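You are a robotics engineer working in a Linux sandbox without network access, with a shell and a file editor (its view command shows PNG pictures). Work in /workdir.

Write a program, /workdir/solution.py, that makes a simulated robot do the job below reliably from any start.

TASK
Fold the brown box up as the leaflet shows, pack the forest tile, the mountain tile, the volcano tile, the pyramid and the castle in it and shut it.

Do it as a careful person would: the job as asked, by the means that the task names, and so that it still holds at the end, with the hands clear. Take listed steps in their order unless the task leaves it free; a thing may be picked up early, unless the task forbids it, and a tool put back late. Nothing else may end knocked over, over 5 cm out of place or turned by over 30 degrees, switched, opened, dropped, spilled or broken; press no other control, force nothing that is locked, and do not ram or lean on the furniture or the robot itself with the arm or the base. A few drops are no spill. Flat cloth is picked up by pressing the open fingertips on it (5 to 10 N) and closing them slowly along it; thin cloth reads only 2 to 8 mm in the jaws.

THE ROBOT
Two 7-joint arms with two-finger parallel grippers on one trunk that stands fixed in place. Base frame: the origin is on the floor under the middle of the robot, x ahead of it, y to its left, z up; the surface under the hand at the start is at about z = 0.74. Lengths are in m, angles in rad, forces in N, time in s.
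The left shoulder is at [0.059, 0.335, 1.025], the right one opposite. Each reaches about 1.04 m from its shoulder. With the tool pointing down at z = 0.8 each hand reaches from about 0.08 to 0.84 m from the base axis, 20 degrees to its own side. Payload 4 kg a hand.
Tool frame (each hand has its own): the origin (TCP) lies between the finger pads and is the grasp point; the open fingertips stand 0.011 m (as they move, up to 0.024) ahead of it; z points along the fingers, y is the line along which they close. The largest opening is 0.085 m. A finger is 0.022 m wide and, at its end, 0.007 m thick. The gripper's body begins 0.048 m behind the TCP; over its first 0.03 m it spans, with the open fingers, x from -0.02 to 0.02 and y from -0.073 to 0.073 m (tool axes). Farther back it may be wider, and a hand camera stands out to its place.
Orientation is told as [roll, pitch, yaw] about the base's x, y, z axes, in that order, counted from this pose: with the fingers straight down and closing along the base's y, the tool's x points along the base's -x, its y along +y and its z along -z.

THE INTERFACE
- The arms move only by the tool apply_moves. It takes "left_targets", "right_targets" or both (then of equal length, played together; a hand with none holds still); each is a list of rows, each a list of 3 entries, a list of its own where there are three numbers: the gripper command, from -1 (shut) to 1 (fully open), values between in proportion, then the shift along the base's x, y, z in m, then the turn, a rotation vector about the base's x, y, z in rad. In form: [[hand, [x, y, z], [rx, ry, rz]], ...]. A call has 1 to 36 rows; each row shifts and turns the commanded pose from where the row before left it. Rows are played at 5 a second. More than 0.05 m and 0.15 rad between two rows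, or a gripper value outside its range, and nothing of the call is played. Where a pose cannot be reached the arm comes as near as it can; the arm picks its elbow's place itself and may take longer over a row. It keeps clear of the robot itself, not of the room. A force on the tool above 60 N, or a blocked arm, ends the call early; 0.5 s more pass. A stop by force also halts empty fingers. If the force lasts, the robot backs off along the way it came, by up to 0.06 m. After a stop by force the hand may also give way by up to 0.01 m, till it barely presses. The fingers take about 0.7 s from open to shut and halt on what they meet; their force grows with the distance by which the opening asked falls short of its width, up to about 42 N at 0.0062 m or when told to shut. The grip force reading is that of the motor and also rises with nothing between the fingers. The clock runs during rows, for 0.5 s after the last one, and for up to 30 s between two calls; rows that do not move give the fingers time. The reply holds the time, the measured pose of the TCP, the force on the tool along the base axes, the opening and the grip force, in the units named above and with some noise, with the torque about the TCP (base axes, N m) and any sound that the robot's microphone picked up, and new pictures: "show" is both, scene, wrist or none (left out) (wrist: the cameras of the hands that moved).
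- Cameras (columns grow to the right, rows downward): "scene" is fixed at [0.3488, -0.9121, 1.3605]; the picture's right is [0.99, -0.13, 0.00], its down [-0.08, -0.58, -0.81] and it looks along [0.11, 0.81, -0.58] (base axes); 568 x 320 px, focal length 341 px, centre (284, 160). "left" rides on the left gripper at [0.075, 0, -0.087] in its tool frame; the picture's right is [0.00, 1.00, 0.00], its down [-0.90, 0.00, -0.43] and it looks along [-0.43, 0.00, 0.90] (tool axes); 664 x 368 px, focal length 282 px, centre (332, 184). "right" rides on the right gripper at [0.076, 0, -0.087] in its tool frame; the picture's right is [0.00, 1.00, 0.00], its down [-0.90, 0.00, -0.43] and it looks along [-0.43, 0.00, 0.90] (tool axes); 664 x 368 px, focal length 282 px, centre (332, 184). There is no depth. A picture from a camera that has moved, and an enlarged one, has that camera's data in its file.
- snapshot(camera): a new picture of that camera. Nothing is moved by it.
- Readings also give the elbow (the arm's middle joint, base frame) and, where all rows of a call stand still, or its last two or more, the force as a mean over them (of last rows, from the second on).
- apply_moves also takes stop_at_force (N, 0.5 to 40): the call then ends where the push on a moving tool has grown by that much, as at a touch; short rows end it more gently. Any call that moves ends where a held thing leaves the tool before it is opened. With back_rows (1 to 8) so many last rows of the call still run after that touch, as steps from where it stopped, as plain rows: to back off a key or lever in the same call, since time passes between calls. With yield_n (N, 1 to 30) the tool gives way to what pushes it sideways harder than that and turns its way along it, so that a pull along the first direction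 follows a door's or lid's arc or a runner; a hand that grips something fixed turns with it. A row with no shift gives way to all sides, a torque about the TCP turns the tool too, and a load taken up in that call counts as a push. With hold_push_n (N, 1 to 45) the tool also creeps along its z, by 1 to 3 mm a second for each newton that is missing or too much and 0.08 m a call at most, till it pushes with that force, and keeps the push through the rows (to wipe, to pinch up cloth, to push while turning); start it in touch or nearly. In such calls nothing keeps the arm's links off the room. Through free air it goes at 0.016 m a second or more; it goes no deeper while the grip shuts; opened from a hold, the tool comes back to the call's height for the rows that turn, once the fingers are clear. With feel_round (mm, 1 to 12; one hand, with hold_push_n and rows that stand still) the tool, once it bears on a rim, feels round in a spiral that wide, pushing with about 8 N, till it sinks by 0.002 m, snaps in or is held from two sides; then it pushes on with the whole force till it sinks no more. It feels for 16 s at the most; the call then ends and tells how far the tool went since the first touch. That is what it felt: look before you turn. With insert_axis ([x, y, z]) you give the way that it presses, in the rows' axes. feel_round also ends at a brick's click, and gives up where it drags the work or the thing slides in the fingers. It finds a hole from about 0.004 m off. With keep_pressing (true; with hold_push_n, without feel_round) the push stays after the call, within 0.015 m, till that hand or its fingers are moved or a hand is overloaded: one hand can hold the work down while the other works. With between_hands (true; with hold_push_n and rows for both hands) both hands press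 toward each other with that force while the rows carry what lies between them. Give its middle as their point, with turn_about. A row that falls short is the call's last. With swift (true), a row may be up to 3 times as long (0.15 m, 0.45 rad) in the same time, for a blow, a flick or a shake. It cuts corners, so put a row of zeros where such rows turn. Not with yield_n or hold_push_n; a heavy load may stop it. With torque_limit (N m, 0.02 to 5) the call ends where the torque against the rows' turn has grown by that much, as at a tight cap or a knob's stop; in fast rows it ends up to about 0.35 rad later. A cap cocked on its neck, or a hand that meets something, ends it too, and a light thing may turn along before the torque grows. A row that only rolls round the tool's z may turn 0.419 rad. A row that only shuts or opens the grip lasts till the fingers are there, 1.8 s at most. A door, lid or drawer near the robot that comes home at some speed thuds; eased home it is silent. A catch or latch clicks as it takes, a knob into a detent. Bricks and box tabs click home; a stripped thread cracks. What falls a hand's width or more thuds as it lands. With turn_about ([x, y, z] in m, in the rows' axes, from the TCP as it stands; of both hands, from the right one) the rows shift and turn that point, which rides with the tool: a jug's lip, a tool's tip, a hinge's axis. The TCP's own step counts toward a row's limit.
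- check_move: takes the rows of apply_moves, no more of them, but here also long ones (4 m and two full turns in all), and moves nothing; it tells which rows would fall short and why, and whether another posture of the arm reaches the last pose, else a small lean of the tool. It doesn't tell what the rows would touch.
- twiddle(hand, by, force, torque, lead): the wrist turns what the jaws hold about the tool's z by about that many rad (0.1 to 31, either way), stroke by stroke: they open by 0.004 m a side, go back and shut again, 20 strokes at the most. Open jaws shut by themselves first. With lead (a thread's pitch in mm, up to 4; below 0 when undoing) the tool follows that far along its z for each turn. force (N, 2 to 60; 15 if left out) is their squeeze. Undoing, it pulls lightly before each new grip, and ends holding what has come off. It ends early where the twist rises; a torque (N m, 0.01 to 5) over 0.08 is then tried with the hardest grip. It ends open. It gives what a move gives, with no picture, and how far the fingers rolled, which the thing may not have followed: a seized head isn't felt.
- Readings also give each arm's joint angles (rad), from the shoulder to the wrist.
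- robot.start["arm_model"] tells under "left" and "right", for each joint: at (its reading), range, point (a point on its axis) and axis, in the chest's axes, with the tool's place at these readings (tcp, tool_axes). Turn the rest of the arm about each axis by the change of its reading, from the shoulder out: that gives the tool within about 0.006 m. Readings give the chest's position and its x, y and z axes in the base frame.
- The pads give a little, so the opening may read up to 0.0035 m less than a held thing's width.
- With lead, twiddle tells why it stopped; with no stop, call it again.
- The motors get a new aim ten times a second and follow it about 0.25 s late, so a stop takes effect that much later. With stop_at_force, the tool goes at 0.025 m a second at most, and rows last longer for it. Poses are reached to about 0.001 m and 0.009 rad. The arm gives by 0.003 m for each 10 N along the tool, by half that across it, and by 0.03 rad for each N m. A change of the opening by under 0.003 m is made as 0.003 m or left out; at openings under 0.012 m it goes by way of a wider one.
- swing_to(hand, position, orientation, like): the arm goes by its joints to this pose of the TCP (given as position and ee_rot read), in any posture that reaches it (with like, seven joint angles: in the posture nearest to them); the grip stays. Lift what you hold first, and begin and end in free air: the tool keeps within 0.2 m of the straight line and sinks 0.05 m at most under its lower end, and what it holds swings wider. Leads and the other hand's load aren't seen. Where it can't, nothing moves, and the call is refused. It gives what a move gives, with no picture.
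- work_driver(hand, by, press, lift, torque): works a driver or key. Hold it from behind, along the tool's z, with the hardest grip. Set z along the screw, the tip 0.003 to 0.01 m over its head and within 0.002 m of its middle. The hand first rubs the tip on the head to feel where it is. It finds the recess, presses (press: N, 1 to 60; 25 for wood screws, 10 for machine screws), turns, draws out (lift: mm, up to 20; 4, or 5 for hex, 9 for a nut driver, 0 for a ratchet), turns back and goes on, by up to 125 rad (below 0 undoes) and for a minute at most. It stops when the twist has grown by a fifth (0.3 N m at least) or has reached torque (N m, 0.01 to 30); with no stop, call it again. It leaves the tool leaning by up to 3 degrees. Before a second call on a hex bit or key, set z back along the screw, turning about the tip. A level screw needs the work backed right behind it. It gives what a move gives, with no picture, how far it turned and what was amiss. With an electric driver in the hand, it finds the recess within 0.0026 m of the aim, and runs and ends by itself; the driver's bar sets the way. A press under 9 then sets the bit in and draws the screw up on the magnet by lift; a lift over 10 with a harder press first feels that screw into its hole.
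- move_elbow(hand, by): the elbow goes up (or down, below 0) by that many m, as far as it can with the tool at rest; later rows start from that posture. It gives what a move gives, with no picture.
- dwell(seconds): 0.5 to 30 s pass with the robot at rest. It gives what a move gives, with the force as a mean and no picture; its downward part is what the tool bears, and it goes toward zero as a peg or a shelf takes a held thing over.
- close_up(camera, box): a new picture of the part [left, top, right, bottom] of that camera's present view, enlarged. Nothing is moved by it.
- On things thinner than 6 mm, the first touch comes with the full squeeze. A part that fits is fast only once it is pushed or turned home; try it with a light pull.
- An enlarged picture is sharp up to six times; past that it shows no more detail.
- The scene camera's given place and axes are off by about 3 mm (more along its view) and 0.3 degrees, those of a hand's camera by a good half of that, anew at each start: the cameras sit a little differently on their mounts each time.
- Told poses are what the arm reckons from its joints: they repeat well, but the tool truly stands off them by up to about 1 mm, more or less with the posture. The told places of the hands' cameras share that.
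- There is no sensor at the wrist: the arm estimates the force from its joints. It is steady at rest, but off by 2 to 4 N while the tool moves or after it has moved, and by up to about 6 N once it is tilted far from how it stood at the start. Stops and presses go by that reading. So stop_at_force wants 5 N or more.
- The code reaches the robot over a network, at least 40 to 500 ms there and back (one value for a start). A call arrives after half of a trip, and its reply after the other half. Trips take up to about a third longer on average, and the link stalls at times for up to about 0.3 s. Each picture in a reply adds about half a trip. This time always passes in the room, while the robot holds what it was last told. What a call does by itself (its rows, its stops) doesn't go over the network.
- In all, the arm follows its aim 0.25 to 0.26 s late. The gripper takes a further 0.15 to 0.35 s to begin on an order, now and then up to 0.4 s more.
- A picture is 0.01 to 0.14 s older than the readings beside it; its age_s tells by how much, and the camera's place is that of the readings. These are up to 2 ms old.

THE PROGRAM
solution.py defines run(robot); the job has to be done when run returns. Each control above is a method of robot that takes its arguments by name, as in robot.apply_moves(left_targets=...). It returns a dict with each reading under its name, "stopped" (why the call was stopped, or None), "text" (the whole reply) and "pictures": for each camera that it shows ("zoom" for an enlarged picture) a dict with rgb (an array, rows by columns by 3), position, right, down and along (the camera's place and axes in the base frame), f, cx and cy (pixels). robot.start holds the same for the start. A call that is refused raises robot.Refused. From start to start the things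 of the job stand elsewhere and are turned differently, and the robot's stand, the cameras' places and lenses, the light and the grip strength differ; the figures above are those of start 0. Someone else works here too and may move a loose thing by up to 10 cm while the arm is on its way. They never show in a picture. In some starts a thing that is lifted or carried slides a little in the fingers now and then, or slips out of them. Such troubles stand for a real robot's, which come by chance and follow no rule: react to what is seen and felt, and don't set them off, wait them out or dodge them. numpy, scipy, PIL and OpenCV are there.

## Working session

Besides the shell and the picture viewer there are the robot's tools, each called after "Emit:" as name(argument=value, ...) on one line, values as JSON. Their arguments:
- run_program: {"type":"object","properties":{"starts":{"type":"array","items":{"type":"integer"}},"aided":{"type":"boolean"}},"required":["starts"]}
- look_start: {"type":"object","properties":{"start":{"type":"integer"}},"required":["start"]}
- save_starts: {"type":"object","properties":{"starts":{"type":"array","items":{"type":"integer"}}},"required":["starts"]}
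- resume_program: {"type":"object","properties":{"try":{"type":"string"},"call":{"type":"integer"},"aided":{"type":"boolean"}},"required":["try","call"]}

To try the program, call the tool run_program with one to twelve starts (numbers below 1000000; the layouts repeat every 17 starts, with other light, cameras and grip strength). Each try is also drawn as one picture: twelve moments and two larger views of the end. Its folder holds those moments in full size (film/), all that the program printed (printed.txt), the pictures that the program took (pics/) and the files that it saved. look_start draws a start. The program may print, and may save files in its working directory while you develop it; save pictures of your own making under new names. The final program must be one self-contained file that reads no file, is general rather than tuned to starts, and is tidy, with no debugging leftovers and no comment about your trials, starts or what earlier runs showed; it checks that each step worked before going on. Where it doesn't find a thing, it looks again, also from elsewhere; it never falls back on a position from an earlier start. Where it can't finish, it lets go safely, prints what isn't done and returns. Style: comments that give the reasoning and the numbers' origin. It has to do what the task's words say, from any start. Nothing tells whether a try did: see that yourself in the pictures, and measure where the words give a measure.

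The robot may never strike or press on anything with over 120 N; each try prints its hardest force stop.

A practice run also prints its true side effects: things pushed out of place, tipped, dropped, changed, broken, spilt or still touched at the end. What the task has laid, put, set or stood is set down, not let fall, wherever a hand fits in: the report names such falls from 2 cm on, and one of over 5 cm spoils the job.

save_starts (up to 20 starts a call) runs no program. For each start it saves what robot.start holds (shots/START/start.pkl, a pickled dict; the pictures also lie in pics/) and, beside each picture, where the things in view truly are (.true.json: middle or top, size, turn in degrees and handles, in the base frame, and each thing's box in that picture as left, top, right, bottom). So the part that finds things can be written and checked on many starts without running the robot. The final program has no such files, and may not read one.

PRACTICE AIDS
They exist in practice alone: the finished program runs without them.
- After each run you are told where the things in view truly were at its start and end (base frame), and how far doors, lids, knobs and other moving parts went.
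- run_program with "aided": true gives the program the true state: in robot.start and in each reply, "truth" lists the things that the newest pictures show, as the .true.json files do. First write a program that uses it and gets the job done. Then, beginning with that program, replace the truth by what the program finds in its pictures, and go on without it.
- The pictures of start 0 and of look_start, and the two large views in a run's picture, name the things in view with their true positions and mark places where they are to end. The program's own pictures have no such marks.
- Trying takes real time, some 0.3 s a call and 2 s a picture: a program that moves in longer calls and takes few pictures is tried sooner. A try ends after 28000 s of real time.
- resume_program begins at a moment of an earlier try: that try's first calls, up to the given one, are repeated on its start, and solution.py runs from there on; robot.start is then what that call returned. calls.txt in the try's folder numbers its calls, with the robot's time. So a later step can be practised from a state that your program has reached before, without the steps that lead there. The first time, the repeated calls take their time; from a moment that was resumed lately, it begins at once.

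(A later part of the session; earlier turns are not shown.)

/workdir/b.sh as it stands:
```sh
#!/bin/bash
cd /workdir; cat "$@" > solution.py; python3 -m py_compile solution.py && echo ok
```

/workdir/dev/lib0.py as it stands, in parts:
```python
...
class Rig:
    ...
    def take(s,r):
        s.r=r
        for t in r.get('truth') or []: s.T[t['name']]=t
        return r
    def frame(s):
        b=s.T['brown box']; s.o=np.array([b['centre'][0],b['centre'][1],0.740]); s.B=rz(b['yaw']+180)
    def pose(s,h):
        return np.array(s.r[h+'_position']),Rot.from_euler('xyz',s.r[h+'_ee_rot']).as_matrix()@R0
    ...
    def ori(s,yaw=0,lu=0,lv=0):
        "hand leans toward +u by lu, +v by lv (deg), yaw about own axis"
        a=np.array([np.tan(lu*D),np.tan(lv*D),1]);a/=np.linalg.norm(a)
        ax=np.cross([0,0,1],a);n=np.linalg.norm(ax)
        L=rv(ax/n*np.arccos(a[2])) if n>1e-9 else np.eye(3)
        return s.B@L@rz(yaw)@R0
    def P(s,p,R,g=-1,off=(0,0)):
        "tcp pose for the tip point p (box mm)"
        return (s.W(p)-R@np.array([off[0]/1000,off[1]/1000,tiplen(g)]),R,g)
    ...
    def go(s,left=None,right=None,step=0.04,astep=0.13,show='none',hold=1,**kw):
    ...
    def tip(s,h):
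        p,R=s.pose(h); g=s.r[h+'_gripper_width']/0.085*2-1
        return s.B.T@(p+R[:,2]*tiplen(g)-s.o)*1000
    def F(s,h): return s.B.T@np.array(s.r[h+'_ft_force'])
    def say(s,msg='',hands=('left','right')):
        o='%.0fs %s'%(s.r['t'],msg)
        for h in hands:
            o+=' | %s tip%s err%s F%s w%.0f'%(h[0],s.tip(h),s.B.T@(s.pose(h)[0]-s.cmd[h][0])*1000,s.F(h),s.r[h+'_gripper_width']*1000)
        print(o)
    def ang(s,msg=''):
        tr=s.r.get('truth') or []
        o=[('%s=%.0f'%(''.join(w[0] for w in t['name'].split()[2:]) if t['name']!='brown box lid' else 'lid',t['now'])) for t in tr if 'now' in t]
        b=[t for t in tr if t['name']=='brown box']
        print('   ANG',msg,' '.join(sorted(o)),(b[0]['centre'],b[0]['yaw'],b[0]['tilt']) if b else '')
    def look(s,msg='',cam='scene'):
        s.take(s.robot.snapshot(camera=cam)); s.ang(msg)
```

```bash
cd /workdir; cat > dev/e1.py <<'E'
def run(robot):
    s=Rig(robot); s.frame()
    RL=s.ori(0,0,0); RR=s.ori(0,-5,0)
    s.go(left=s.P([60,10,150],RL,0.5),right=s.P([-165,0,150],RR))
    s.go(left=s.P([60,10,15],RL,.5),right=s.P([-165,0,15],RR))
    for z in (2,-3,-8,-12):
        s.go(left=s.P([60,10,z],RL,.5),right=s.P([-165,0,1],RR),step=0.006,hold=2); s.say('press',['left'])
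    s.go(right=s.P([-150,0,1],RR),step=0.003); s.say('edge')
    for k in range(1,4):
        s.go(right=s.P([-150+0.3*k*k,0,1+4*k],RR),step=0.002,show='scene'); s.say('lift',['right']); s.ang()
    for u in (-135,-120,-109.5):
        s.go(right=s.P([u,0,25],RR),show='scene',step=0.005); s.say('push',['right']); s.ang()
    s.go(right=s.P([-160,0,25],RR),show='both',step=0.01); s.say('release',['right']); s.ang()
    s.take(robot.dwell(seconds=10)); s.look('10 s later')
E
./b.sh dev/lib0.py dev/e1.py
```

```text
ok
```

Emit:
run_program(starts=[0], aided=true)

```text
start 0: the program ran to its end; ended at 37 s after 16 calls; force stops 0; side effects: tile box is still touched; picture: runs/006_start0/film.png
truly, at the start (base frame, m): brown box middle [0.485, -0.185, 0.741], turned -180.0 degrees; forest tile middle [0.307, 0.087, 0.756], turned -167.0 degrees; brown box inside top [0.485, -0.186, 0.743], turned -180.0 degrees; mountain tile middle [0.39, 0.106, 0.756], turned -167.0 degrees; volcano tile middle [0.473, 0.124, 0.756], turned -167.0 degrees; pyramid middle [0.329, 0.174, 0.756], turned -167.0 degrees; castle middle [0.417, 0.193, 0.756], turned -167.0 degrees; brown box front wall middle [0.485, -0.078, 0.741], turned to -0.0 degrees (shut 90.0, open 0.0); brown box wall top middle [0.485, -0.051, 0.741], turned to -0.0 degrees (shut 90.0, open 0.0); flannel middle [0.576, 0.35, 0.756], its own corners [[0.692, 0.4, 0.741], [0.628, 0.317, 0.741], [0.498, 0.281, 0.741], [0.502, 0.431, 0.741]], 33% lying open; brown box right front ear middle [0.364, -0.078, 0.741], turned to -0.0 degrees (shut 90.0, open 0.0); brown box inner wall middle [0.485, -0.023, 0.741], turned to -0.0 degrees (shut 90.0, open 0.0); brown box right side middle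 [0.364, -0.185, 0.741], turned to 0.0 degrees (shut 90.0, open 0.0); tile board middle [0.382, 0.145, 0.743], turned -77.0 degrees; brown box left front ear middle [0.606, -0.077, 0.741], turned to -0.0 degrees (shut 90.0, open 0.0); brown box left side middle [0.606, -0.184, 0.741], turned to 0.0 degrees (shut 90.0, open 0.0)
truly, at the end (base frame, m): brown box middle [0.488, -0.186, 0.741], turned -180.0 degrees; brown box inside top [0.488, -0.188, 0.743], turned -180.0 degrees; mountain tile middle [0.39, 0.106, 0.756], turned -167.0 degrees; volcano tile middle [0.473, 0.124, 0.756], turned -167.0 degrees; pyramid middle [0.329, 0.174, 0.756], turned -167.0 degrees; castle middle [0.417, 0.193, 0.756], turned -167.0 degrees; brown box right side middle [0.367, -0.187, 0.742], turned to 0.8 degrees (shut 90.0, open 0.0); brown box left side middle [0.609, -0.186, 0.742], turned to 0.1 degrees (shut 90.0, open 0.0); brown box front wall middle [0.487, -0.08, 0.742], turned to 0.0 degrees (shut 90.0, open 0.0); brown box left front ear middle [0.608, -0.078, 0.742], turned to 0.0 degrees (shut 90.0, open 0.0); brown box right front ear middle [0.366, -0.079, 0.742], turned to 0.0 degrees (shut 90.0, open 0.0); brown box right back ear middle [0.367, -0.292, 0.742], turned to 0.0 degrees (shut 90.0, open 0.0); brown box back wall middle [0.488, -0.292, 0.741], turned to 0.0 degrees (shut 90.0, open 0.0); brown box left back ear middle [0.609, -0.291, 0.742], turned to 0.0 degrees (shut 90.0, open 0.0); brown box wall top middle [0.487, -0.052, 0.742], turned to -0.0 degrees (shut 90.0, open 0.0); brown box inner wall middle [0.487, -0.025, 0.742], turned to -0.0 degrees (shut 90.0, open 0.0)
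truly, parts that move: brown box front wall turns from 90 (shut) to 0 (open) degrees: -0 at the start, -0 to -0 on the way, 0 at the end; brown box wall top turns from 90 (shut) to 0 (open) degrees: -0 at the start, -0 to -0 on the way, -0 at the end; brown box right front ear turns from 90 (shut) to 0 (open) degrees: -0 at the start, -0 to -0 on the way, 0 at the end; brown box inner wall turns from 90 (shut) to 0 (open) degrees: -0 at the start, -0 to -0 on the way, -0 at the end; brown box right side turns from 90 (shut) to 0 (open) degrees: 0 at the start, 0 to 2.7 on the way, 0.8 at the end; brown box left front ear turns from 90 (shut) to 0 (open) degrees: -0 at the start, -0 to -0 on the way, 0 at the end; brown box left side turns from 90 (shut) to 0 (open) degrees: 0 at the start, 0 to 0.1 on the way, 0.1 at the end; brown box right back ear turns from 90 (shut) to 0 (open) degrees: 0 at the start, 0 to 0 on the way, 0 at the end
7s press | l tip[59.4  9.5  3.5] err[-0.6 -0.5  1.3] F[ 0.2 -0.2  3.4] w64
8s press | l tip[59.6  9.1  3.3] err[-0.4 -0.9  6. ] F[-2.4  1.4  8.2] w65
10s press | l tip[59.7  9.   3.3] err[-0.4 -1.  11. ] F[-4.5  3.3 14.3] w65
12s press | l tip[59.8  8.5  3.2] err[-0.3 -1.5 14.8] F[-5.6  4.3 18.9] w65
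14s edge | l tip[61.9  7.8  3. ] err[ 1.7 -2.2 14.7] F[-2.7  3.1 19.1] w65 | r tip[-153.9   -0.7    1. ] err[-3.7 -0.7 -0. ] F[-7.7  0.   0.6] w0
15s lift | r tip[-153.2   -1.2    3.5] err[-3.2 -1.1 -1.5] F[-6.5 -0.7 -2.4] w0
   ANG  bw=0 fw=0 lbe=0 lfe=0 ls=0 rbe=0 rfe=0 rs=3 wt=-0 ([0.488, -0.186, 0.741], -180.0, 0)
17s lift | r tip[-149.5   -0.1    8.3] err[-0.6 -0.2 -0.7] F[-1.  -1.1 -1. ] w0
   ANG  bw=0 fw=0 lbe=0 lfe=0 ls=0 rbe=0 rfe=0 rs=1 wt=-0 ([0.488, -0.186, 0.741], -180.0, 0)
18s lift | r tip[-147.9    0.7   12.4] err[-0.5  0.6 -0.6] F[-0.3 -1.3 -2.4] w0
   ANG  bw=0 fw=0 lbe=0 lfe=0 ls=0 rbe=0 rfe=0 rs=1 wt=-0 ([0.488, -0.186, 0.741], -180.0, 0)
20s push | r tip[-134.9    0.2   24.5] err[ 0.1  0.2 -0.5] F[ 0.   0.5 -1.2] w0
   ANG  bw=0 fw=0 lbe=0 lfe=0 ls=0 rbe=0 rfe=0 rs=1 wt=-0 ([0.488, -0.186, 0.741], -180.0, 0)
22s push | r tip[-120.     0.3   24.8] err[ 0.1  0.3 -0.2] F[-1.  -0.3 -1.2] w0
   ANG  bw=0 fw=0 lbe=0 lfe=0 ls=0 rbe=0 rfe=0 rs=1 wt=-0 ([0.488, -0.186, 0.741], -180.0, 0)
23s push | r tip[-109.5    0.4   24.7] err[ 0.1  0.4 -0.3] F[-1.  -0.3 -0.5] w0
   ANG  bw=0 fw=0 lbe=0 lfe=0 ls=0 rbe=0 rfe=0 rs=1 wt=-0 ([0.488, -0.186, 0.741], -180.0, 0)
26s release | r tip[-159.5    0.3   25. ] err[ 0.5  0.2 -0. ] F[ 0.3 -0.3 -1.2] w0
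   ANG  bw=0 fw=0 iw=-0 lbe=0 lfe=0 ls=0 rbe=0 rfe=0 rs=1 wt=-0 ([0.488, -0.186, 0.741], -180.0, 0)
   ANG 10 s later bw=0 fw=0 iw=-0 lbe=0 lfe=0 ls=0 rbe=0 rfe=0 rs=1 wt=-0 ([0.488, -0.186, 0.741], -180.0, 0)
```

```bash
cd /workdir; ls runs/006_start0/pics | tr '\n' ' '; cat > mont.py <<'E'
import sys,glob
from PIL import Image, ImageDraw
import numpy as np
def mont(fs,out,cols=2,scale=1.0,gain=1.0):
    ims=[Image.open(f).convert('RGB') for f in fs]
    W=int(max(i.size[0] for i in ims)*scale);H=int(max(i.size[1] for i in ims)*scale)
    m=Image.new('RGB',(W*cols,H*((len(ims)+cols-1)//cols)))
    for k,(i,f) in enumerate(zip(ims,fs)):
        a=np.array(i)/255.; a=a**(1/gain); i=Image.fromarray((a*255).astype('u1'))
        i=i.resize((int(i.size[0]*scale),int(i.size[1]*scale)),Image.LANCZOS)
        ImageDraw.Draw(i).text((3,3),f.split('/')[-1][:-4],fill=(255,255,0))
        m.paste(i,((k%cols)*W,(k//cols)*H))
    m.save(out)
if __name__=='__main__':
    # usage: mont.py run(-1 = last) pattern cols scale [first last]
    runs=sorted(glob.glob('/workdir/runs/*'))
    r=runs[int(sys.argv[1])] if sys.argv[1].startswith('-') else [x for x in runs if x.split('/')[-1].startswith(sys.argv[1])][0]
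    fs=sorted(sum([glob.glob(r+'/'+p+'.png') for p in sys.argv[2].split(',')],[]))
    if len(sys.argv)>5: fs=eval('fs['+sys.argv[5]+']')
    print(r,len(fs))
    mont(fs,'/workdir/pics/m.png',int(sys.argv[3]),float(sys.argv[4]),1.4)
E
python3 mont.py -1 'pics/*right,pics/*left' 2 1 2:
```

```text
000_left.json 000_left.png 000_right.json 000_right.png 000_scene.json 000_scene.png 010_scene.json 010_scene.png 011_scene.json 011_scene.png 012_scene.json 012_scene.png 013_scene.json 013_scene.png 014_scene.json 014_scene.png 015_scene.json 015_scene.png 016_right.json 016_right.png 016_scene.json 016_scene.png 019_scene.json 019_scene.png /workdir/runs/006_start0 1
```

View /workdir/pics/m.png

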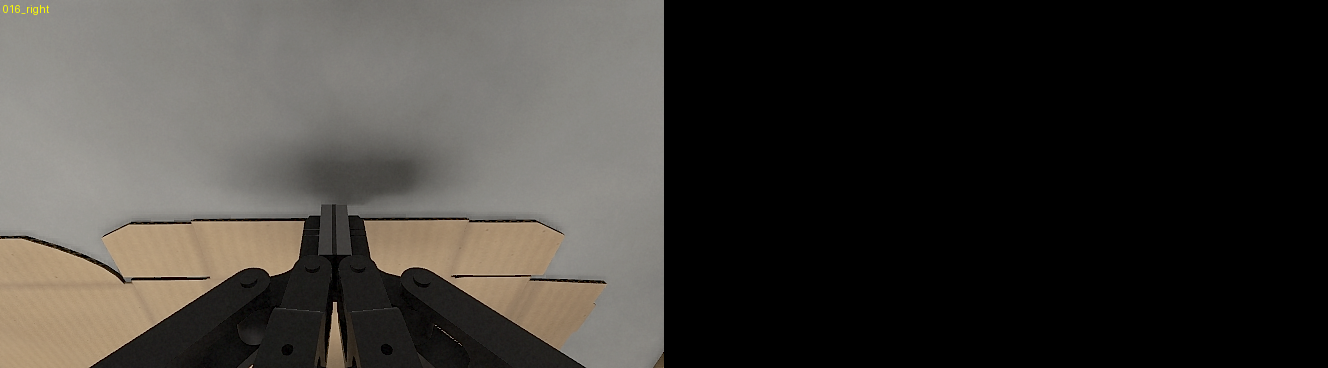

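```bash
cd /workdir; cat >> dev/lib0.py <<'E'
    def a(s,name):
        return [t['now'] for t in s.r['truth'] if t['name']=='brown box '+name] or ['?']
E
cat > dev/e1.py <<'E'
def run(robot):
    s=Rig(robot); s.frame()
    RL=s.ori(0,0,0); RR=s.ori(0,2,0)
    s.go(left=s.P([60,10,150],RL,0.5),right=s.P([-165,0,150],RR))
    s.go(left=s.P([60,10,15],RL,.5),right=s.P([-165,0,15],RR))
    s.go(left=s.P([60,10,-22],RL,.5),right=s.P([-165,0,1],RR),step=0.006,hold=2); s.say('press',['left'])
    s.go(right=s.P([-150,0,0],RR),step=0.003); s.say('edge')
    for k in range(1,7):
        z=2.5*k
        s.go(right=s.P([-150+z*z/98,0,z],RR),step=0.002,show='scene'); print(s.tip('right'),s.F('right'),s.a('right side'))
    s.go(right=s.P([-170,0,20],RR))
    RR=s.ori(90,3,0); o=(0,-42.5*np.sign((s.B.T@RR[:,1])[0]))
    s.go(right=s.P([-155,0,20],RR,1,o))
    s.go(right=s.P([-155,0,1],RR,1,o),step=0.006,show='both'); s.say('B')
    s.go(right=s.P([-137,0,0],RR,1,o),step=0.003); s.say('edge')
    for k in range(1,7):
        z=2.5*k
        s.go(right=s.P([-137+z*z/98,0,z],RR,1,o),step=0.002,show='scene'); print(s.tip('right'),s.F('right'),s.a('right side'))
    s.look()
E
./b.sh dev/lib0.py dev/e1.py
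```

```text
ok
```

Emit:
run_program(starts=[0], aided=true)

```text
start 0: the program ran to its end; ended at 36 s after 21 calls; force stops 0; side effects: tile box is still touched; picture: runs/007_start0/film.png
truly, at the start (base frame, m): brown box middle [0.485, -0.185, 0.741], turned -180.0 degrees; forest tile middle [0.307, 0.087, 0.756], turned -167.0 degrees; brown box inside top [0.485, -0.186, 0.743], turned -180.0 degrees; mountain tile middle [0.39, 0.106, 0.756], turned -167.0 degrees; volcano tile middle [0.473, 0.124, 0.756], turned -167.0 degrees; pyramid middle [0.329, 0.174, 0.756], turned -167.0 degrees; castle middle [0.417, 0.193, 0.756], turned -167.0 degrees; brown box front wall middle [0.485, -0.078, 0.741], turned to -0.0 degrees (shut 90.0, open 0.0); brown box wall top middle [0.485, -0.051, 0.741], turned to -0.0 degrees (shut 90.0, open 0.0); flannel middle [0.576, 0.35, 0.756], its own corners [[0.692, 0.4, 0.741], [0.628, 0.317, 0.741], [0.498, 0.281, 0.741], [0.502, 0.431, 0.741]], 33% lying open; brown box right front ear middle [0.364, -0.078, 0.741], turned to -0.0 degrees (shut 90.0, open 0.0); brown box inner wall middle [0.485, -0.023, 0.741], turned to -0.0 degrees (shut 90.0, open 0.0); brown box right side middle [0.364, -0.185, 0.741], turned to 0.0 degrees (shut 90.0, open 0.0); tile board middle [0.382, 0.145, 0.743], turned -77.0 degrees; brown box left front ear middle [0.606, -0.077, 0.741], turned to -0.0 degrees (shut 90.0, open 0.0); brown box left side middle [0.606, -0.184, 0.741], turned to 0.0 degrees (shut 90.0, open 0.0)
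truly, at the end (base frame, m): brown box middle [0.49, -0.187, 0.741], turned -180.0 degrees; brown box inside top [0.49, -0.189, 0.743], turned -180.0 degrees; mountain tile middle [0.39, 0.106, 0.756], turned -167.0 degrees; volcano tile middle [0.473, 0.124, 0.756], turned -167.0 degrees; pyramid middle [0.329, 0.174, 0.756], turned -167.0 degrees; castle middle [0.417, 0.193, 0.756], turned -167.0 degrees; brown box right side middle [0.369, -0.188, 0.741], turned to 0.0 degrees (shut 90.0, open 0.0); brown box left side middle [0.611, -0.187, 0.741], turned to 0.1 degrees (shut 90.0, open 0.0); brown box right front ear middle [0.369, -0.08, 0.742], turned to -0.0 degrees (shut 90.0, open 0.0); brown box right back ear middle [0.37, -0.293, 0.742], turned to 0.0 degrees (shut 90.0, open 0.0); brown box front wall middle [0.49, -0.081, 0.742], turned to 0.0 degrees (shut 90.0, open 0.0); brown box left front ear middle [0.611, -0.079, 0.742], turned to 0.0 degrees (shut 90.0, open 0.0); brown box back wall middle [0.49, -0.294, 0.741], turned to 0.1 degrees (shut 90.0, open 0.0); brown box left back ear middle [0.611, -0.293, 0.742], turned to 0.1 degrees (shut 90.0, open 0.0); brown box wall top middle [0.49, -0.053, 0.742], turned to -0.0 degrees (shut 90.0, open 0.0); brown box inner wall middle [0.49, -0.026, 0.742], turned to -0.0 degrees (shut 90.0, open 0.0)
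truly, parts that move: brown box front wall turns from 90 (shut) to 0 (open) degrees: -0 at the start, -0 to -0 on the way, 0 at the end; brown box wall top turns from 90 (shut) to 0 (open) degrees: -0 at the start, -0 to -0 on the way, -0 at the end; brown box right front ear turns from 90 (shut) to 0 (open) degrees: -0 at the start, -0 to -0 on the way, -0 at the end; brown box inner wall turns from 90 (shut) to 0 (open) degrees: -0 at the start, -0 to -0 on the way, -0 at the end; brown box right side turns from 90 (shut) to 0 (open) degrees: 0 at the start, 0 to 6.7 on the way, 0 at the end; brown box left front ear turns from 90 (shut) to 0 (open) degrees: -0 at the start, -0 to -0 on the way, 0 at the end; brown box left side turns from 90 (shut) to 0 (open) degrees: 0 at the start, 0 to 0.1 on the way, 0.1 at the end; brown box right back ear turns from 90 (shut) to 0 (open) degrees: 0 at the start, 0 to 0 on the way, 0 at the end
8s press | l tip[60.4  7.4  2.9] err[ 0.3 -2.7 24.4] F[-7.3  8.2 31.3] w66
10s edge | l tip[61.8  6.6  3.1] err[ 1.7 -3.5 24.6] F[-4.8  7.6 30.1] w66 | r tip[-154.2   -0.6    0.3] err[-3.9 -0.5  0.3] F[-7.8 -1.5  2.3] w0
[-153.8   -0.9    0.7] [-6.8 -1.5 -1.6] [0.5]
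[-153.5   -0.8    3.7] [-6.5 -1.7 -2.5] [3.7]
[-149.4    0.9    7.6] [-1.5 -2.3 -1.5] [0.9]
[-149.     0.5    9.7] [-0.6 -2.3 -1.6] [0.9]
[-148.1   -0.    12.7] [-1.5 -1.7 -1.7] [0.9]
[-147.5    0.4   15.1] [-1.3 -1.3 -2. ] [0.9]
25s B | l tip[62.6  6.3  2.8] err[ 2.4 -3.7 24.1] F[-4.5  6.2 29.5] w66 | r tip[-109.5    0.4    2.4] err[2.9 0.4 3.6] F[ 1.3 -2.9  9.7] w86
28s edge | l tip[63.9  6.2  2.9] err[ 3.7 -3.8 24.3] F[-3.   3.7 29.9] w66 | r tip[-99.6   0.3  -0.4] err[-5.   0.3  1.8] F[-13.2  -3.1   8.1] w85
[-98.9   0.5   0.8] [-9.6 -2.5  2.9] [2.6]
[-98.1   0.2   2.3] [-7.9 -1.2 -0.2] [5.1]
[-97.6   0.4   3.2] [-6.8 -0.6 -1.5] [6.7]
[-95.2   1.3   6.2] [-3.4 -0.1 -2.9] [0.0]
[-95.2   0.6   7.6] [-3.6  1.5 -5.1] [0.0]
[-95.1   0.8   9.2] [-4.4  1.4 -7.4] [0.0]
   ANG  bw=0 fw=0 iw=-0 lbe=0 lfe=0 ls=0 rbe=0 rfe=-0 rs=0 wt=-0 ([0.49, -0.187, 0.741], -180.0, 0)
```

```bash
cd /workdir; cat >> dev/lib0.py <<'E'
    def zoom(s,cam,p,half=40):
        "close-up round box point p (mm), half in px"
        if cam=='scene': c=s.robot.start['pictures'].get('scene') or s.robot.snapshot(camera='scene')['pictures']['scene']; pos,rt,dn,al=[np.array(c[k]) for k in('position','right','down','along')]; f,cx,cy=c['f'],c['cx'],c['cy']
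        else:
            q,R=s.pose(cam); pos=q+R@[0.0755,0,-0.087]; rt,dn,al=R@[0,1,0],R@[-.903,0,-.43],R@[-.43,0,.903]; f,cx,cy=282,332,184
        d=s.W(p)-pos; u=cx+f*(d@rt)/(d@al); v=cy+f*(d@dn)/(d@al)
        hw=half*16/9; u=np.clip(u,hw,2*cx-hw); v=np.clip(v,half,2*cy-half)
        s.take(s.robot.close_up(camera=cam,box=[int(u-hw),int(v-half),int(u+hw),int(v+half)]))
E
cat > dev/e1.py <<'E'
def run(robot):
    s=Rig(robot); s.frame()
    RL=s.ori(0,0,0); RR=s.ori(0,1,0)
    s.go(left=s.P([40,10,150],RL,0.5),right=s.P([-165,0,150],RR))
    s.go(left=s.P([40,10,15],RL,.5),right=s.P([-165,0,15],RR))
    s.go(left=s.P([44,13,-28],RL,.5),right=s.P([-165,0,1],RR),step=0.006,hold=2); s.say('press',['left'])
    s.go(right=s.P([-144,0,0],RR),step=0.003); s.say('edge')
    s.zoom('scene',[-150,0,5],27)
    for z in (4,7,10,13,16):
        s.go(right=s.P([-144+z*z/98,0,z],RR),step=0.002,hold=0); s.zoom('scene',[-150,0,5],27); print(s.tip('right'),s.F('right'),s.a('right side'),s.r['right_ft_torque'])
    s.go(right=s.P([-170,0,20],RR));s.say('off')
    s.look()
E
./b.sh dev/lib0.py dev/e1.py
```

```text
ok
```

Emit:
run_program(starts=[0], aided=true)

```text
start 0: the program crashed; ended at 13 s after 7 calls; force stops 0; side effects: tile box is still touched; tile box right side is still touched; picture: runs/008_start0/film.png
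truly, at the start (base frame, m): brown box middle [0.485, -0.185, 0.741], turned -180.0 degrees; forest tile middle [0.307, 0.087, 0.756], turned -167.0 degrees; brown box inside top [0.485, -0.186, 0.743], turned -180.0 degrees; mountain tile middle [0.39, 0.106, 0.756], turned -167.0 degrees; volcano tile middle [0.473, 0.124, 0.756], turned -167.0 degrees; pyramid middle [0.329, 0.174, 0.756], turned -167.0 degrees; castle middle [0.417, 0.193, 0.756], turned -167.0 degrees; brown box front wall middle [0.485, -0.078, 0.741], turned to -0.0 degrees (shut 90.0, open 0.0); brown box wall top middle [0.485, -0.051, 0.741], turned to -0.0 degrees (shut 90.0, open 0.0); flannel middle [0.576, 0.35, 0.756], its own corners [[0.692, 0.4, 0.741], [0.628, 0.317, 0.741], [0.498, 0.281, 0.741], [0.502, 0.431, 0.741]], 33% lying open; brown box right front ear middle [0.364, -0.078, 0.741], turned to -0.0 degrees (shut 90.0, open 0.0); brown box inner wall middle [0.485, -0.023, 0.741], turned to -0.0 degrees (shut 90.0, open 0.0); brown box right side middle [0.364, -0.185, 0.741], turned to 0.0 degrees (shut 90.0, open 0.0); tile board middle [0.382, 0.145, 0.743], turned -77.0 degrees; brown box left front ear middle [0.606, -0.077, 0.741], turned to -0.0 degrees (shut 90.0, open 0.0); brown box left side middle [0.606, -0.184, 0.741], turned to 0.0 degrees (shut 90.0, open 0.0)
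truly, at the end (base frame, m): brown box middle [0.492, -0.187, 0.741], turned -180.0 degrees; brown box inside top [0.492, -0.189, 0.743], turned -180.0 degrees; mountain tile middle [0.39, 0.106, 0.756], turned -167.0 degrees; volcano tile middle [0.473, 0.124, 0.756], turned -167.0 degrees; pyramid middle [0.329, 0.174, 0.756], turned -167.0 degrees; castle middle [0.417, 0.193, 0.756], turned -167.0 degrees; brown box right side middle [0.37, -0.188, 0.742], turned to 2.1 degrees (shut 90.0, open 0.0); brown box left side middle [0.613, -0.187, 0.741], turned to 0.1 degrees (shut 90.0, open 0.0); brown box front wall middle [0.491, -0.081, 0.741], turned to 0.0 degrees (shut 90.0, open 0.0); brown box right front ear middle [0.37, -0.081, 0.742], turned to 0.0 degrees (shut 90.0, open 0.0); brown box right back ear middle [0.371, -0.294, 0.742], turned to 0.1 degrees (shut 90.0, open 0.0); brown box back wall middle [0.492, -0.294, 0.741], turned to 0.1 degrees (shut 90.0, open 0.0); brown box left front ear middle [0.612, -0.079, 0.742], turned to 0.0 degrees (shut 90.0, open 0.0); brown box wall top middle [0.491, -0.053, 0.742], turned to -0.0 degrees (shut 90.0, open 0.0); brown box left back ear middle [0.613, -0.292, 0.741], turned to 0.1 degrees (shut 90.0, open 0.0); brown box inner wall middle [0.491, -0.026, 0.742], turned to -0.0 degrees (shut 90.0, open 0.0)
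truly, parts that move: brown box front wall turns from 90 (shut) to 0 (open) degrees: -0 at the start, -0 to -0 on the way, 0 at the end; brown box wall top turns from 90 (shut) to 0 (open) degrees: -0 at the start, -0 to -0 on the way, -0 at the end; brown box right front ear turns from 90 (shut) to 0 (open) degrees: -0 at the start, -0 to -0 on the way, 0 at the end; brown box inner wall turns from 90 (shut) to 0 (open) degrees: -0 at the start, -0 to -0 on the way, -0 at the end; brown box right side turns from 90 (shut) to 0 (open) degrees: 0 at the start, 0 to 2.1 on the way, 2.1 at the end; brown box left front ear turns from 90 (shut) to 0 (open) degrees: -0 at the start, -0 to -0 on the way, 0 at the end; brown box left side turns from 90 (shut) to 0 (open) degrees: 0 at the start, 0 to 0.1 on the way, 0.1 at the end; brown box back wall turns from 90 (shut) to 0 (open) degrees: -0 at the start, -0 to 0.1 on the way, 0.1 at the end
8s press | l tip[42.8  8.1  2.9] err[-1.2 -5.  30. ] F[-13.    9.5  39.9] w67
11s edge | l tip[47.   7.9  3. ] err[ 2.8 -5.1 30.3] F[-7.3  6.6 39.1] w66 | r tip[-150.5   -1.4    0.4] err[-6.1 -1.3  0.4] F[-9.7 -2.1  0.8] w0
Traceback (most recent call last):
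  File "solution.py", line 95, in run
    s.go(right=s.P([-144+z*z/98,0,z],RR),step=0.002,hold=0); s.zoom('scene',[-150,0,5],27); print(s.tip('right'),s.F('right'),s.a('right side'),s.r['right_ft_torque'])
                                                                                                  ~~~~~^^^^^^^^^
  File "solution.py", line 61, in tip
    p,R=s.pose(h); g=s.r[h+'_gripper_width']/0.085*2-1
        ~~~~~~^^^
  File "solution.py", line 27, in pose
    return np.array(s.r[h+'_position']),Rot.from_euler('xyz',s.r[h+'_ee_rot']).as_matrix()@R0
                    ~~~^^^^^^^^^^^^^^^
KeyError: 'right_position'
```

```bash
cd /workdir; python3 mont.py -1 'pics/*zoom' 3 1
```

```text
/workdir/runs/008_start0 2
```

View /workdir/pics/m.png

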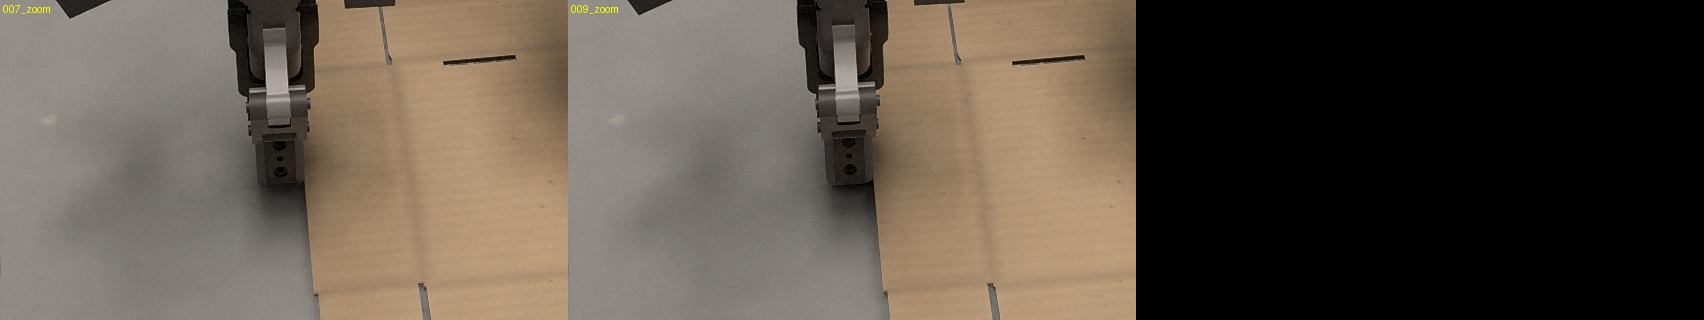

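```bash
cd /workdir; python3 - <<'E'
s=open('dev/lib0.py').read()
s=s.replace("""        s.r=r
        for t in r.get('truth')""","""        if 'left_position' in r: s.r=r
        if r.get('truth'): s.tr=r['truth']
        for t in r.get('truth')""").replace("tr=s.r.get('truth') or []","tr=s.tr").replace("for t in s.r['truth'] if t['name']==","for t in s.tr if t['name']==")
open('dev/lib0.py','w').write(s)
E
sed -i 's/s.P(\[44,13,-28\]/s.P([33,19,-28]/' dev/e1.py
./b.sh dev/lib0.py dev/e1.py
```

```text
ok
```

Emit:
run_program(starts=[0], aided=true)

```text
start 0: the program ran to its end; ended at 20 s after 17 calls; force stops 0; side effects: tile box is still touched; picture: runs/009_start0/film.png
truly, at the start (base frame, m): brown box middle [0.485, -0.185, 0.741], turned -180.0 degrees; forest tile middle [0.307, 0.087, 0.756], turned -167.0 degrees; brown box inside top [0.485, -0.186, 0.743], turned -180.0 degrees; mountain tile middle [0.39, 0.106, 0.756], turned -167.0 degrees; volcano tile middle [0.473, 0.124, 0.756], turned -167.0 degrees; pyramid middle [0.329, 0.174, 0.756], turned -167.0 degrees; castle middle [0.417, 0.193, 0.756], turned -167.0 degrees; brown box front wall middle [0.485, -0.078, 0.741], turned to -0.0 degrees (shut 90.0, open 0.0); brown box wall top middle [0.485, -0.051, 0.741], turned to -0.0 degrees (shut 90.0, open 0.0); flannel middle [0.576, 0.35, 0.756], its own corners [[0.692, 0.4, 0.741], [0.628, 0.317, 0.741], [0.498, 0.281, 0.741], [0.502, 0.431, 0.741]], 33% lying open; brown box right front ear middle [0.364, -0.078, 0.741], turned to -0.0 degrees (shut 90.0, open 0.0); brown box inner wall middle [0.485, -0.023, 0.741], turned to -0.0 degrees (shut 90.0, open 0.0); brown box right side middle [0.364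, -0.185, 0.741], turned to 0.0 degrees (shut 90.0, open 0.0); tile board middle [0.382, 0.145, 0.743], turned -77.0 degrees; brown box left front ear middle [0.606, -0.077, 0.741], turned to -0.0 degrees (shut 90.0, open 0.0); brown box left side middle [0.606, -0.184, 0.741], turned to 0.0 degrees (shut 90.0, open 0.0)
truly, at the end (base frame, m): brown box middle [0.488, -0.186, 0.741], turned -179.0 degrees; brown box inside top [0.488, -0.187, 0.743], turned -179.0 degrees; mountain tile middle [0.39, 0.106, 0.756], turned -167.0 degrees; volcano tile middle [0.473, 0.124, 0.756], turned -167.0 degrees; pyramid middle [0.329, 0.174, 0.756], turned -167.0 degrees; castle middle [0.417, 0.193, 0.756], turned -167.0 degrees; brown box right side middle [0.367, -0.187, 0.741], turned to 0.0 degrees (shut 90.0, open 0.0); brown box left side middle [0.609, -0.184, 0.741], turned to 0.1 degrees (shut 90.0, open 0.0); brown box front wall middle [0.487, -0.079, 0.741], turned to 0.0 degrees (shut 90.0, open 0.0); brown box right front ear middle [0.366, -0.079, 0.742], turned to 0.0 degrees (shut 90.0, open 0.0); brown box back wall middle [0.489, -0.292, 0.741], turned to 0.1 degrees (shut 90.0, open 0.0); brown box right back ear middle [0.368, -0.293, 0.742], turned to 0.0 degrees (shut 90.0, open 0.0); brown box left front ear middle [0.608, -0.077, 0.742], turned to 0.0 degrees (shut 90.0, open 0.0); brown box wall top middle [0.487, -0.051, 0.742], turned to -0.0 degrees (shut 90.0, open 0.0); brown box left back ear middle [0.61, -0.29, 0.742], turned to 0.1 degrees (shut 90.0, open 0.0); brown box inner wall middle [0.486, -0.024, 0.742], turned to -0.0 degrees (shut 90.0, open 0.0)
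truly, parts that move: brown box front wall turns from 90 (shut) to 0 (open) degrees: -0 at the start, -0 to -0 on the way, 0 at the end; brown box wall top turns from 90 (shut) to 0 (open) degrees: -0 at the start, -0 to -0 on the way, -0 at the end; brown box right front ear turns from 90 (shut) to 0 (open) degrees: -0 at the start, -0 to -0 on the way, 0 at the end; brown box inner wall turns from 90 (shut) to 0 (open) degrees: -0 at the start, -0 to -0 on the way, -0 at the end; brown box right side turns from 90 (shut) to 0 (open) degrees: 0 at the start, 0 to 11.7 on the way, 0 at the end; brown box left front ear turns from 90 (shut) to 0 (open) degrees: -0 at the start, -0 to -0 on the way, 0 at the end; brown box left side turns from 90 (shut) to 0 (open) degrees: 0 at the start, 0 to 0.1 on the way, 0.1 at the end; brown box back wall turns from 90 (shut) to 0 (open) degrees: -0 at the start, -0 to 0.1 on the way, 0.1 at the end
8s press | l tip[38.1 12.6  2.9] err[ 4.9 -6.2 30.3] F[-3.7  6.1 38. ] w66
10s edge | l tip[40.1 12.2  3. ] err[ 6.8 -6.6 30.3] F[-1.4  3.6 35.9] w66 | r tip[-154.5   -1.5    0.3] err[-9.9 -1.3  0.3] F[-14.8  -1.2   1.8] w0
[-153.8   -1.6    2.1] [-12.7  -1.5  -1.7] [2.0] [0.09, 0.15, -0.22]
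[-153.6   -1.5    5.5] [-14.   -1.9  -1.4] [5.8] [0.16, 0.21, -0.25]
[-152.9   -1.7    7.9] [-13.8  -1.7  -2.4] [8.8] [0.15, 0.1, -0.16]
[-152.5   -1.8   10.3] [-14.4  -1.6  -2.8] [11.7] [0.32, 0.21, -0.22]
[-141.8   -0.    16.3] [-1.5 -1.2 -2. ] [0.0] [0.08, -0.23, -0.2]
19s off | l tip[41.2 12.5  3. ] err[ 7.9 -6.3 30.3] F[-0.7  2.9 36.4] w66 | r tip[-170.3    0.3   20.3] err[-0.2  0.3  0.3] F[-0.8  1.1  0. ] w0
   ANG  bw=0 fw=0 lbe=0 lfe=0 ls=0 rbe=0 rfe=0 rs=0 wt=-0 ([0.488, -0.186, 0.741], -179.0, 0)
```

```bash
cd /workdir; python3 mont.py -1 'pics/*zoom' 3 1
```

```text
/workdir/runs/009_start0 6
```

View /workdir/pics/m.png

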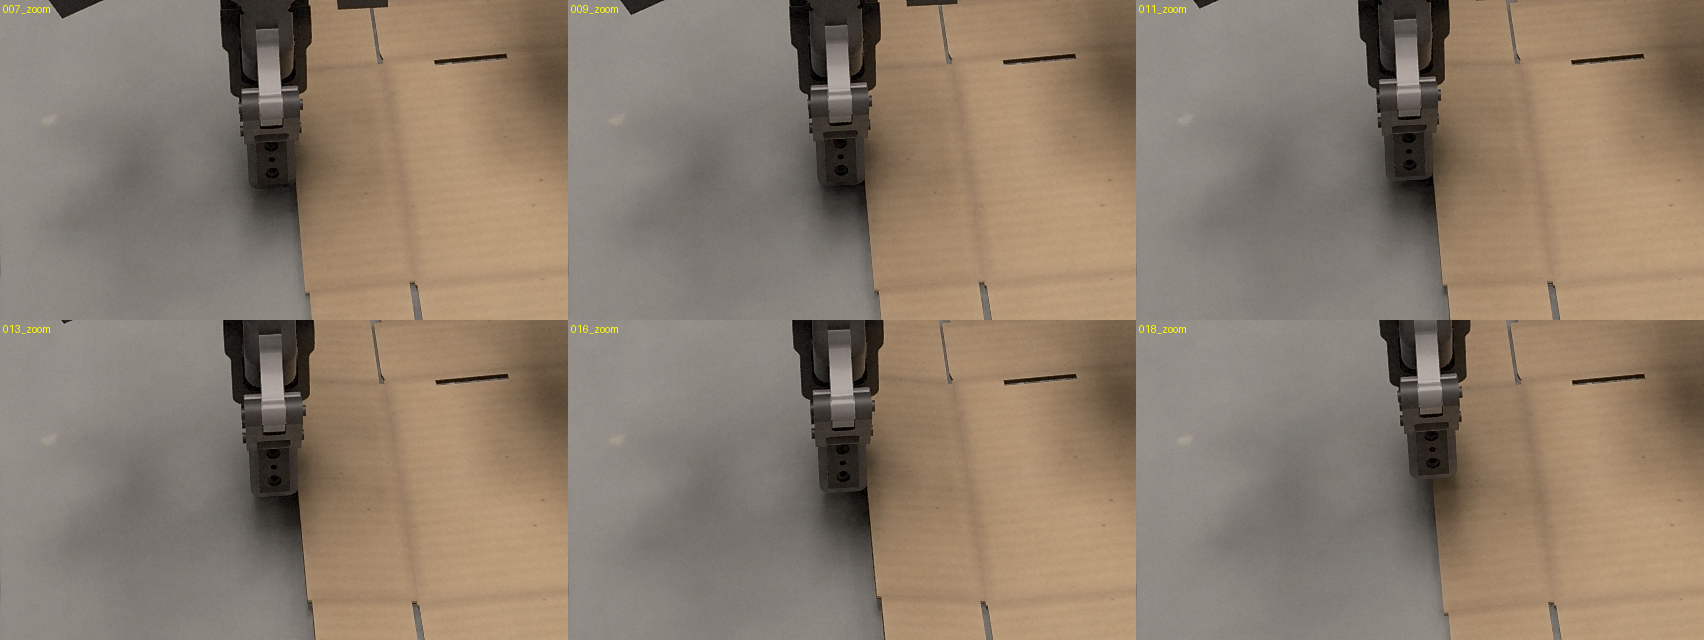

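```bash
cd /workdir; cat > dev/e1.py <<'E'
def run(robot):
    s=Rig(robot); s.frame()
    RL=s.ori(0,0,0); RR=s.ori(90,-5,0); o=(0,-42.5*np.sign((s.B.T@RR[:,1])[0]))
    P=lambda u,z: s.P([u,0,z],RR,1,o)
    s.go(left=s.P([70,10,150],RL,0.5),right=P(-155,150))
    s.go(left=s.P([70,10,15],RL,.5),right=P(-155,15))
    s.go(left=s.P([63,19,-28],RL,.5),right=P(-155,1.5),step=0.006,hold=2); s.say('press')
    s.go(right=P(-135,1),step=0.003); s.say('edge')
    s.zoom('scene',[-150,0,5],27)
    for z in (4,7,10,13,16,20,25):
        s.go(right=P(-135+z*z/98,z),step=0.002,hold=0); s.zoom('scene',[-150,0,5],27); print(s.tip('right'),s.F('right'),s.a('right side'),s.r['right_gripper_width'])
    s.go(right=P(-170,25));s.say('off')
    s.look()
E
./b.sh dev/lib0.py dev/e1.py
```

```text
ok
```

Emit:
run_program(starts=[0], aided=true)

```text
start 0: the program ran to its end; ended at 23 s after 21 calls; force stops 0; side effects: tile box is still touched; picture: runs/010_start0/film.png
truly, at the start (base frame, m): brown box middle [0.485, -0.185, 0.741], turned -180.0 degrees; forest tile middle [0.307, 0.087, 0.756], turned -167.0 degrees; brown box inside top [0.485, -0.186, 0.743], turned -180.0 degrees; mountain tile middle [0.39, 0.106, 0.756], turned -167.0 degrees; volcano tile middle [0.473, 0.124, 0.756], turned -167.0 degrees; pyramid middle [0.329, 0.174, 0.756], turned -167.0 degrees; castle middle [0.417, 0.193, 0.756], turned -167.0 degrees; brown box front wall middle [0.485, -0.078, 0.741], turned to -0.0 degrees (shut 90.0, open 0.0); brown box wall top middle [0.485, -0.051, 0.741], turned to -0.0 degrees (shut 90.0, open 0.0); flannel middle [0.576, 0.35, 0.756], its own corners [[0.692, 0.4, 0.741], [0.628, 0.317, 0.741], [0.498, 0.281,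 0.741], [0.502, 0.431, 0.741]], 33% lying open; brown box right front ear middle [0.364, -0.078, 0.741], turned to -0.0 degrees (shut 90.0, open 0.0); brown box inner wall middle [0.485, -0.023, 0.741], turned to -0.0 degrees (shut 90.0, open 0.0); brown box right side middle [0.364, -0.185, 0.741], turned to 0.0 degrees (shut 90.0, open 0.0); tile board middle [0.382, 0.145, 0.743], turned -77.0 degrees; brown box left front ear middle [0.606, -0.077, 0.741], turned to -0.0 degrees (shut 90.0, open 0.0); brown box left side middle [0.606, -0.184, 0.741], turned to 0.0 degrees (shut 90.0, open 0.0)
truly, at the end (base frame, m): brown box middle [0.485, -0.185, 0.741], turned -180.0 degrees; brown box inside top [0.485, -0.187, 0.743], turned -180.0 degrees; mountain tile middle [0.39, 0.106, 0.756], turned -167.0 degrees; volcano tile middle [0.473, 0.124, 0.756], turned -167.0 degrees; pyramid middle [0.329, 0.174, 0.756], turned -167.0 degrees; castle middle [0.417, 0.193, 0.756], turned -167.0 degrees; brown box right side middle [0.364, -0.185, 0.741], turned to 0.0 degrees (shut 90.0, open 0.0); brown box left side middle [0.607, -0.185, 0.741], turned to 0.1 degrees (shut 90.0, open 0.0); brown box left front ear middle [0.606, -0.077, 0.742], turned to 0.0 degrees (shut 90.0, open 0.0); brown box right back ear middle [0.365, -0.291, 0.742], turned to 0.1 degrees (shut 90.0, open 0.0); brown box right front ear middle [0.364, -0.078, 0.742], turned to 0.0 degrees (shut 90.0, open 0.0); brown box front wall middle [0.485, -0.079, 0.742], turned to 0.0 degrees (shut 90.0, open 0.0); brown box left back ear middle [0.607, -0.29, 0.741], turned to 0.1 degrees (shut 90.0, open 0.0); brown box back wall middle [0.486, -0.291, 0.741], turned to 0.1 degrees (shut 90.0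, open 0.0); brown box wall top middle [0.485, -0.051, 0.742], turned to -0.0 degrees (shut 90.0, open 0.0); brown box inner wall middle [0.485, -0.023, 0.742], turned to -0.0 degrees (shut 90.0, open 0.0)
truly, parts that move: brown box front wall turns from 90 (shut) to 0 (open) degrees: -0 at the start, -0 to -0 on the way, 0 at the end; brown box wall top turns from 90 (shut) to 0 (open) degrees: -0 at the start, -0 to -0 on the way, -0 at the end; brown box right front ear turns from 90 (shut) to 0 (open) degrees: -0 at the start, -0 to -0 on the way, 0 at the end; brown box inner wall turns from 90 (shut) to 0 (open) degrees: -0 at the start, -0 to -0 on the way, -0 at the end; brown box right side turns from 90 (shut) to 0 (open) degrees: 0 at the start, 0 to 0 on the way, 0 at the end; brown box left front ear turns from 90 (shut) to 0 (open) degrees: -0 at the start, -0 to -0 on the way, 0 at the end; brown box left side turns from 90 (shut) to 0 (open) degrees: 0 at the start, 0 to 0.1 on the way, 0.1 at the end; brown box right back ear turns from 90 (shut) to 0 (open) degrees: 0 at the start, 0 to 0.1 on the way, 0.1 at the end
8s press | l tip[68.2 13.1  2.9] err[ 5.  -5.7 30.3] F[-6.4  4.5 36.4] w66 | r tip[-112.6    0.1    5.7] err[0.1 0.1 0.5] F[-0.9 -1.1 -1.4] w85
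11s edge | l tip[68.2 13.1  2.9] err[ 5.  -5.7 30.3] F[-6.2  4.5 36.3] w66 | r tip[-93.7   0.1   6.1] err[-1.   0.1  1.4] F[-3.1 -1.1  2.3] w85
[-92.1   0.2   8.1] [-0.5 -1.2 -1.3] [0.0] 0.0851
[-92.3   0.3  11.3] [-0.5 -2.4 -0.6] [0.0] 0.0851
[-91.4   0.9  14.4] [-0.9 -1.4 -0.9] [0.0] 0.0851
[-90.5   0.5  16.9] [-0.9 -2.  -0.7] [0.0] 0.0851
[-89.8   0.5  20.4] [-1.  -1.1 -1.7] [0.0] 0.0851
[-89.    0.7  23.4] [-3.2  0.6 -3. ] [0.0] 0.0851
[-88.    0.1  26.7] [-5.4  0.6 -5.8] [0.0] 0.0847
23s off | l tip[68.5 13.4  2.8] err[ 5.2 -5.4 30.2] F[-5.3  5.  35. ] w66 | r tip[-127.3   -0.1   29.3] err[ 0.4 -0.1  0.6] F[ 0.  -0.5 -1.3] w85
   ANG  bw=0 fw=0 lbe=0 lfe=0 ls=0 rbe=0 rfe=0 rs=0 wt=-0 ([0.485, -0.185, 0.741], -180.0, 0)
```

```bash
cd /workdir; python3 mont.py -1 'pics/*zoom' 4 0.75
```

```text
/workdir/runs/010_start0 8
```

View /workdir/pics/m.png

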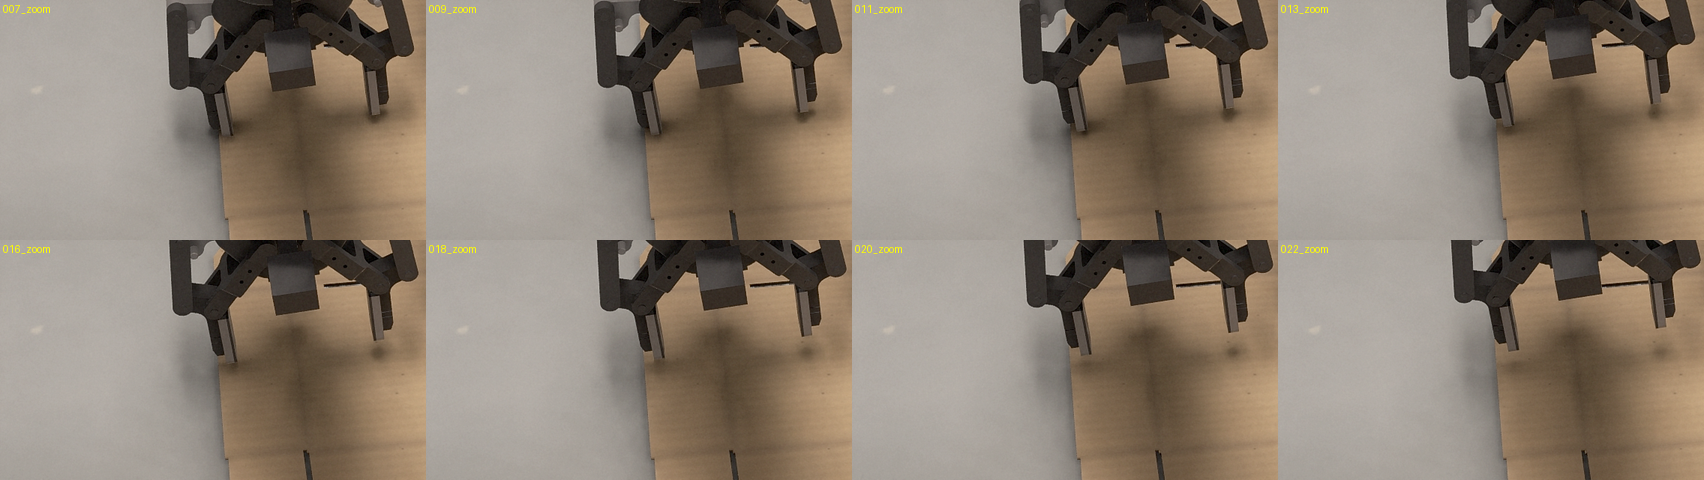

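```bash
cd /workdir; cat > dev/e1.py <<'E'
def run(robot):
    s=Rig(robot); s.frame()
    RL=s.ori(-40,10,10); RR=s.ori(90,-5,0); o=(0,-42.5*np.sign((s.B.T@RR[:,1])[0]))
    P=lambda u,z: s.P([u,0,z],RR,1,o)
    s.go(left=s.P([70,10,150],RL),right=P(-155,150))
    s.go(left=s.P([70,10,15],RL),right=P(-155,15))
    s.go(left=s.P([63,19,-28],RL),right=P(-155,-2),step=0.006,hold=2); s.say('press')
    s.go(right=P(-135,-2),step=0.003); s.say('edge')
    s.zoom('scene',[-150,0,5],27)
    for z in (4,7,10,13,16,20,25):
        s.go(right=P(-135+z*z/98,z),step=0.002,hold=0); s.zoom('scene',[-150,0,5],27); print(s.tip('right'),s.F('right'),s.a('right side'),s.r['right_gripper_width'])
    s.go(right=P(-170,25));s.say('off')
    s.look()
E
./b.sh dev/lib0.py dev/e1.py
```

```text
ok
```

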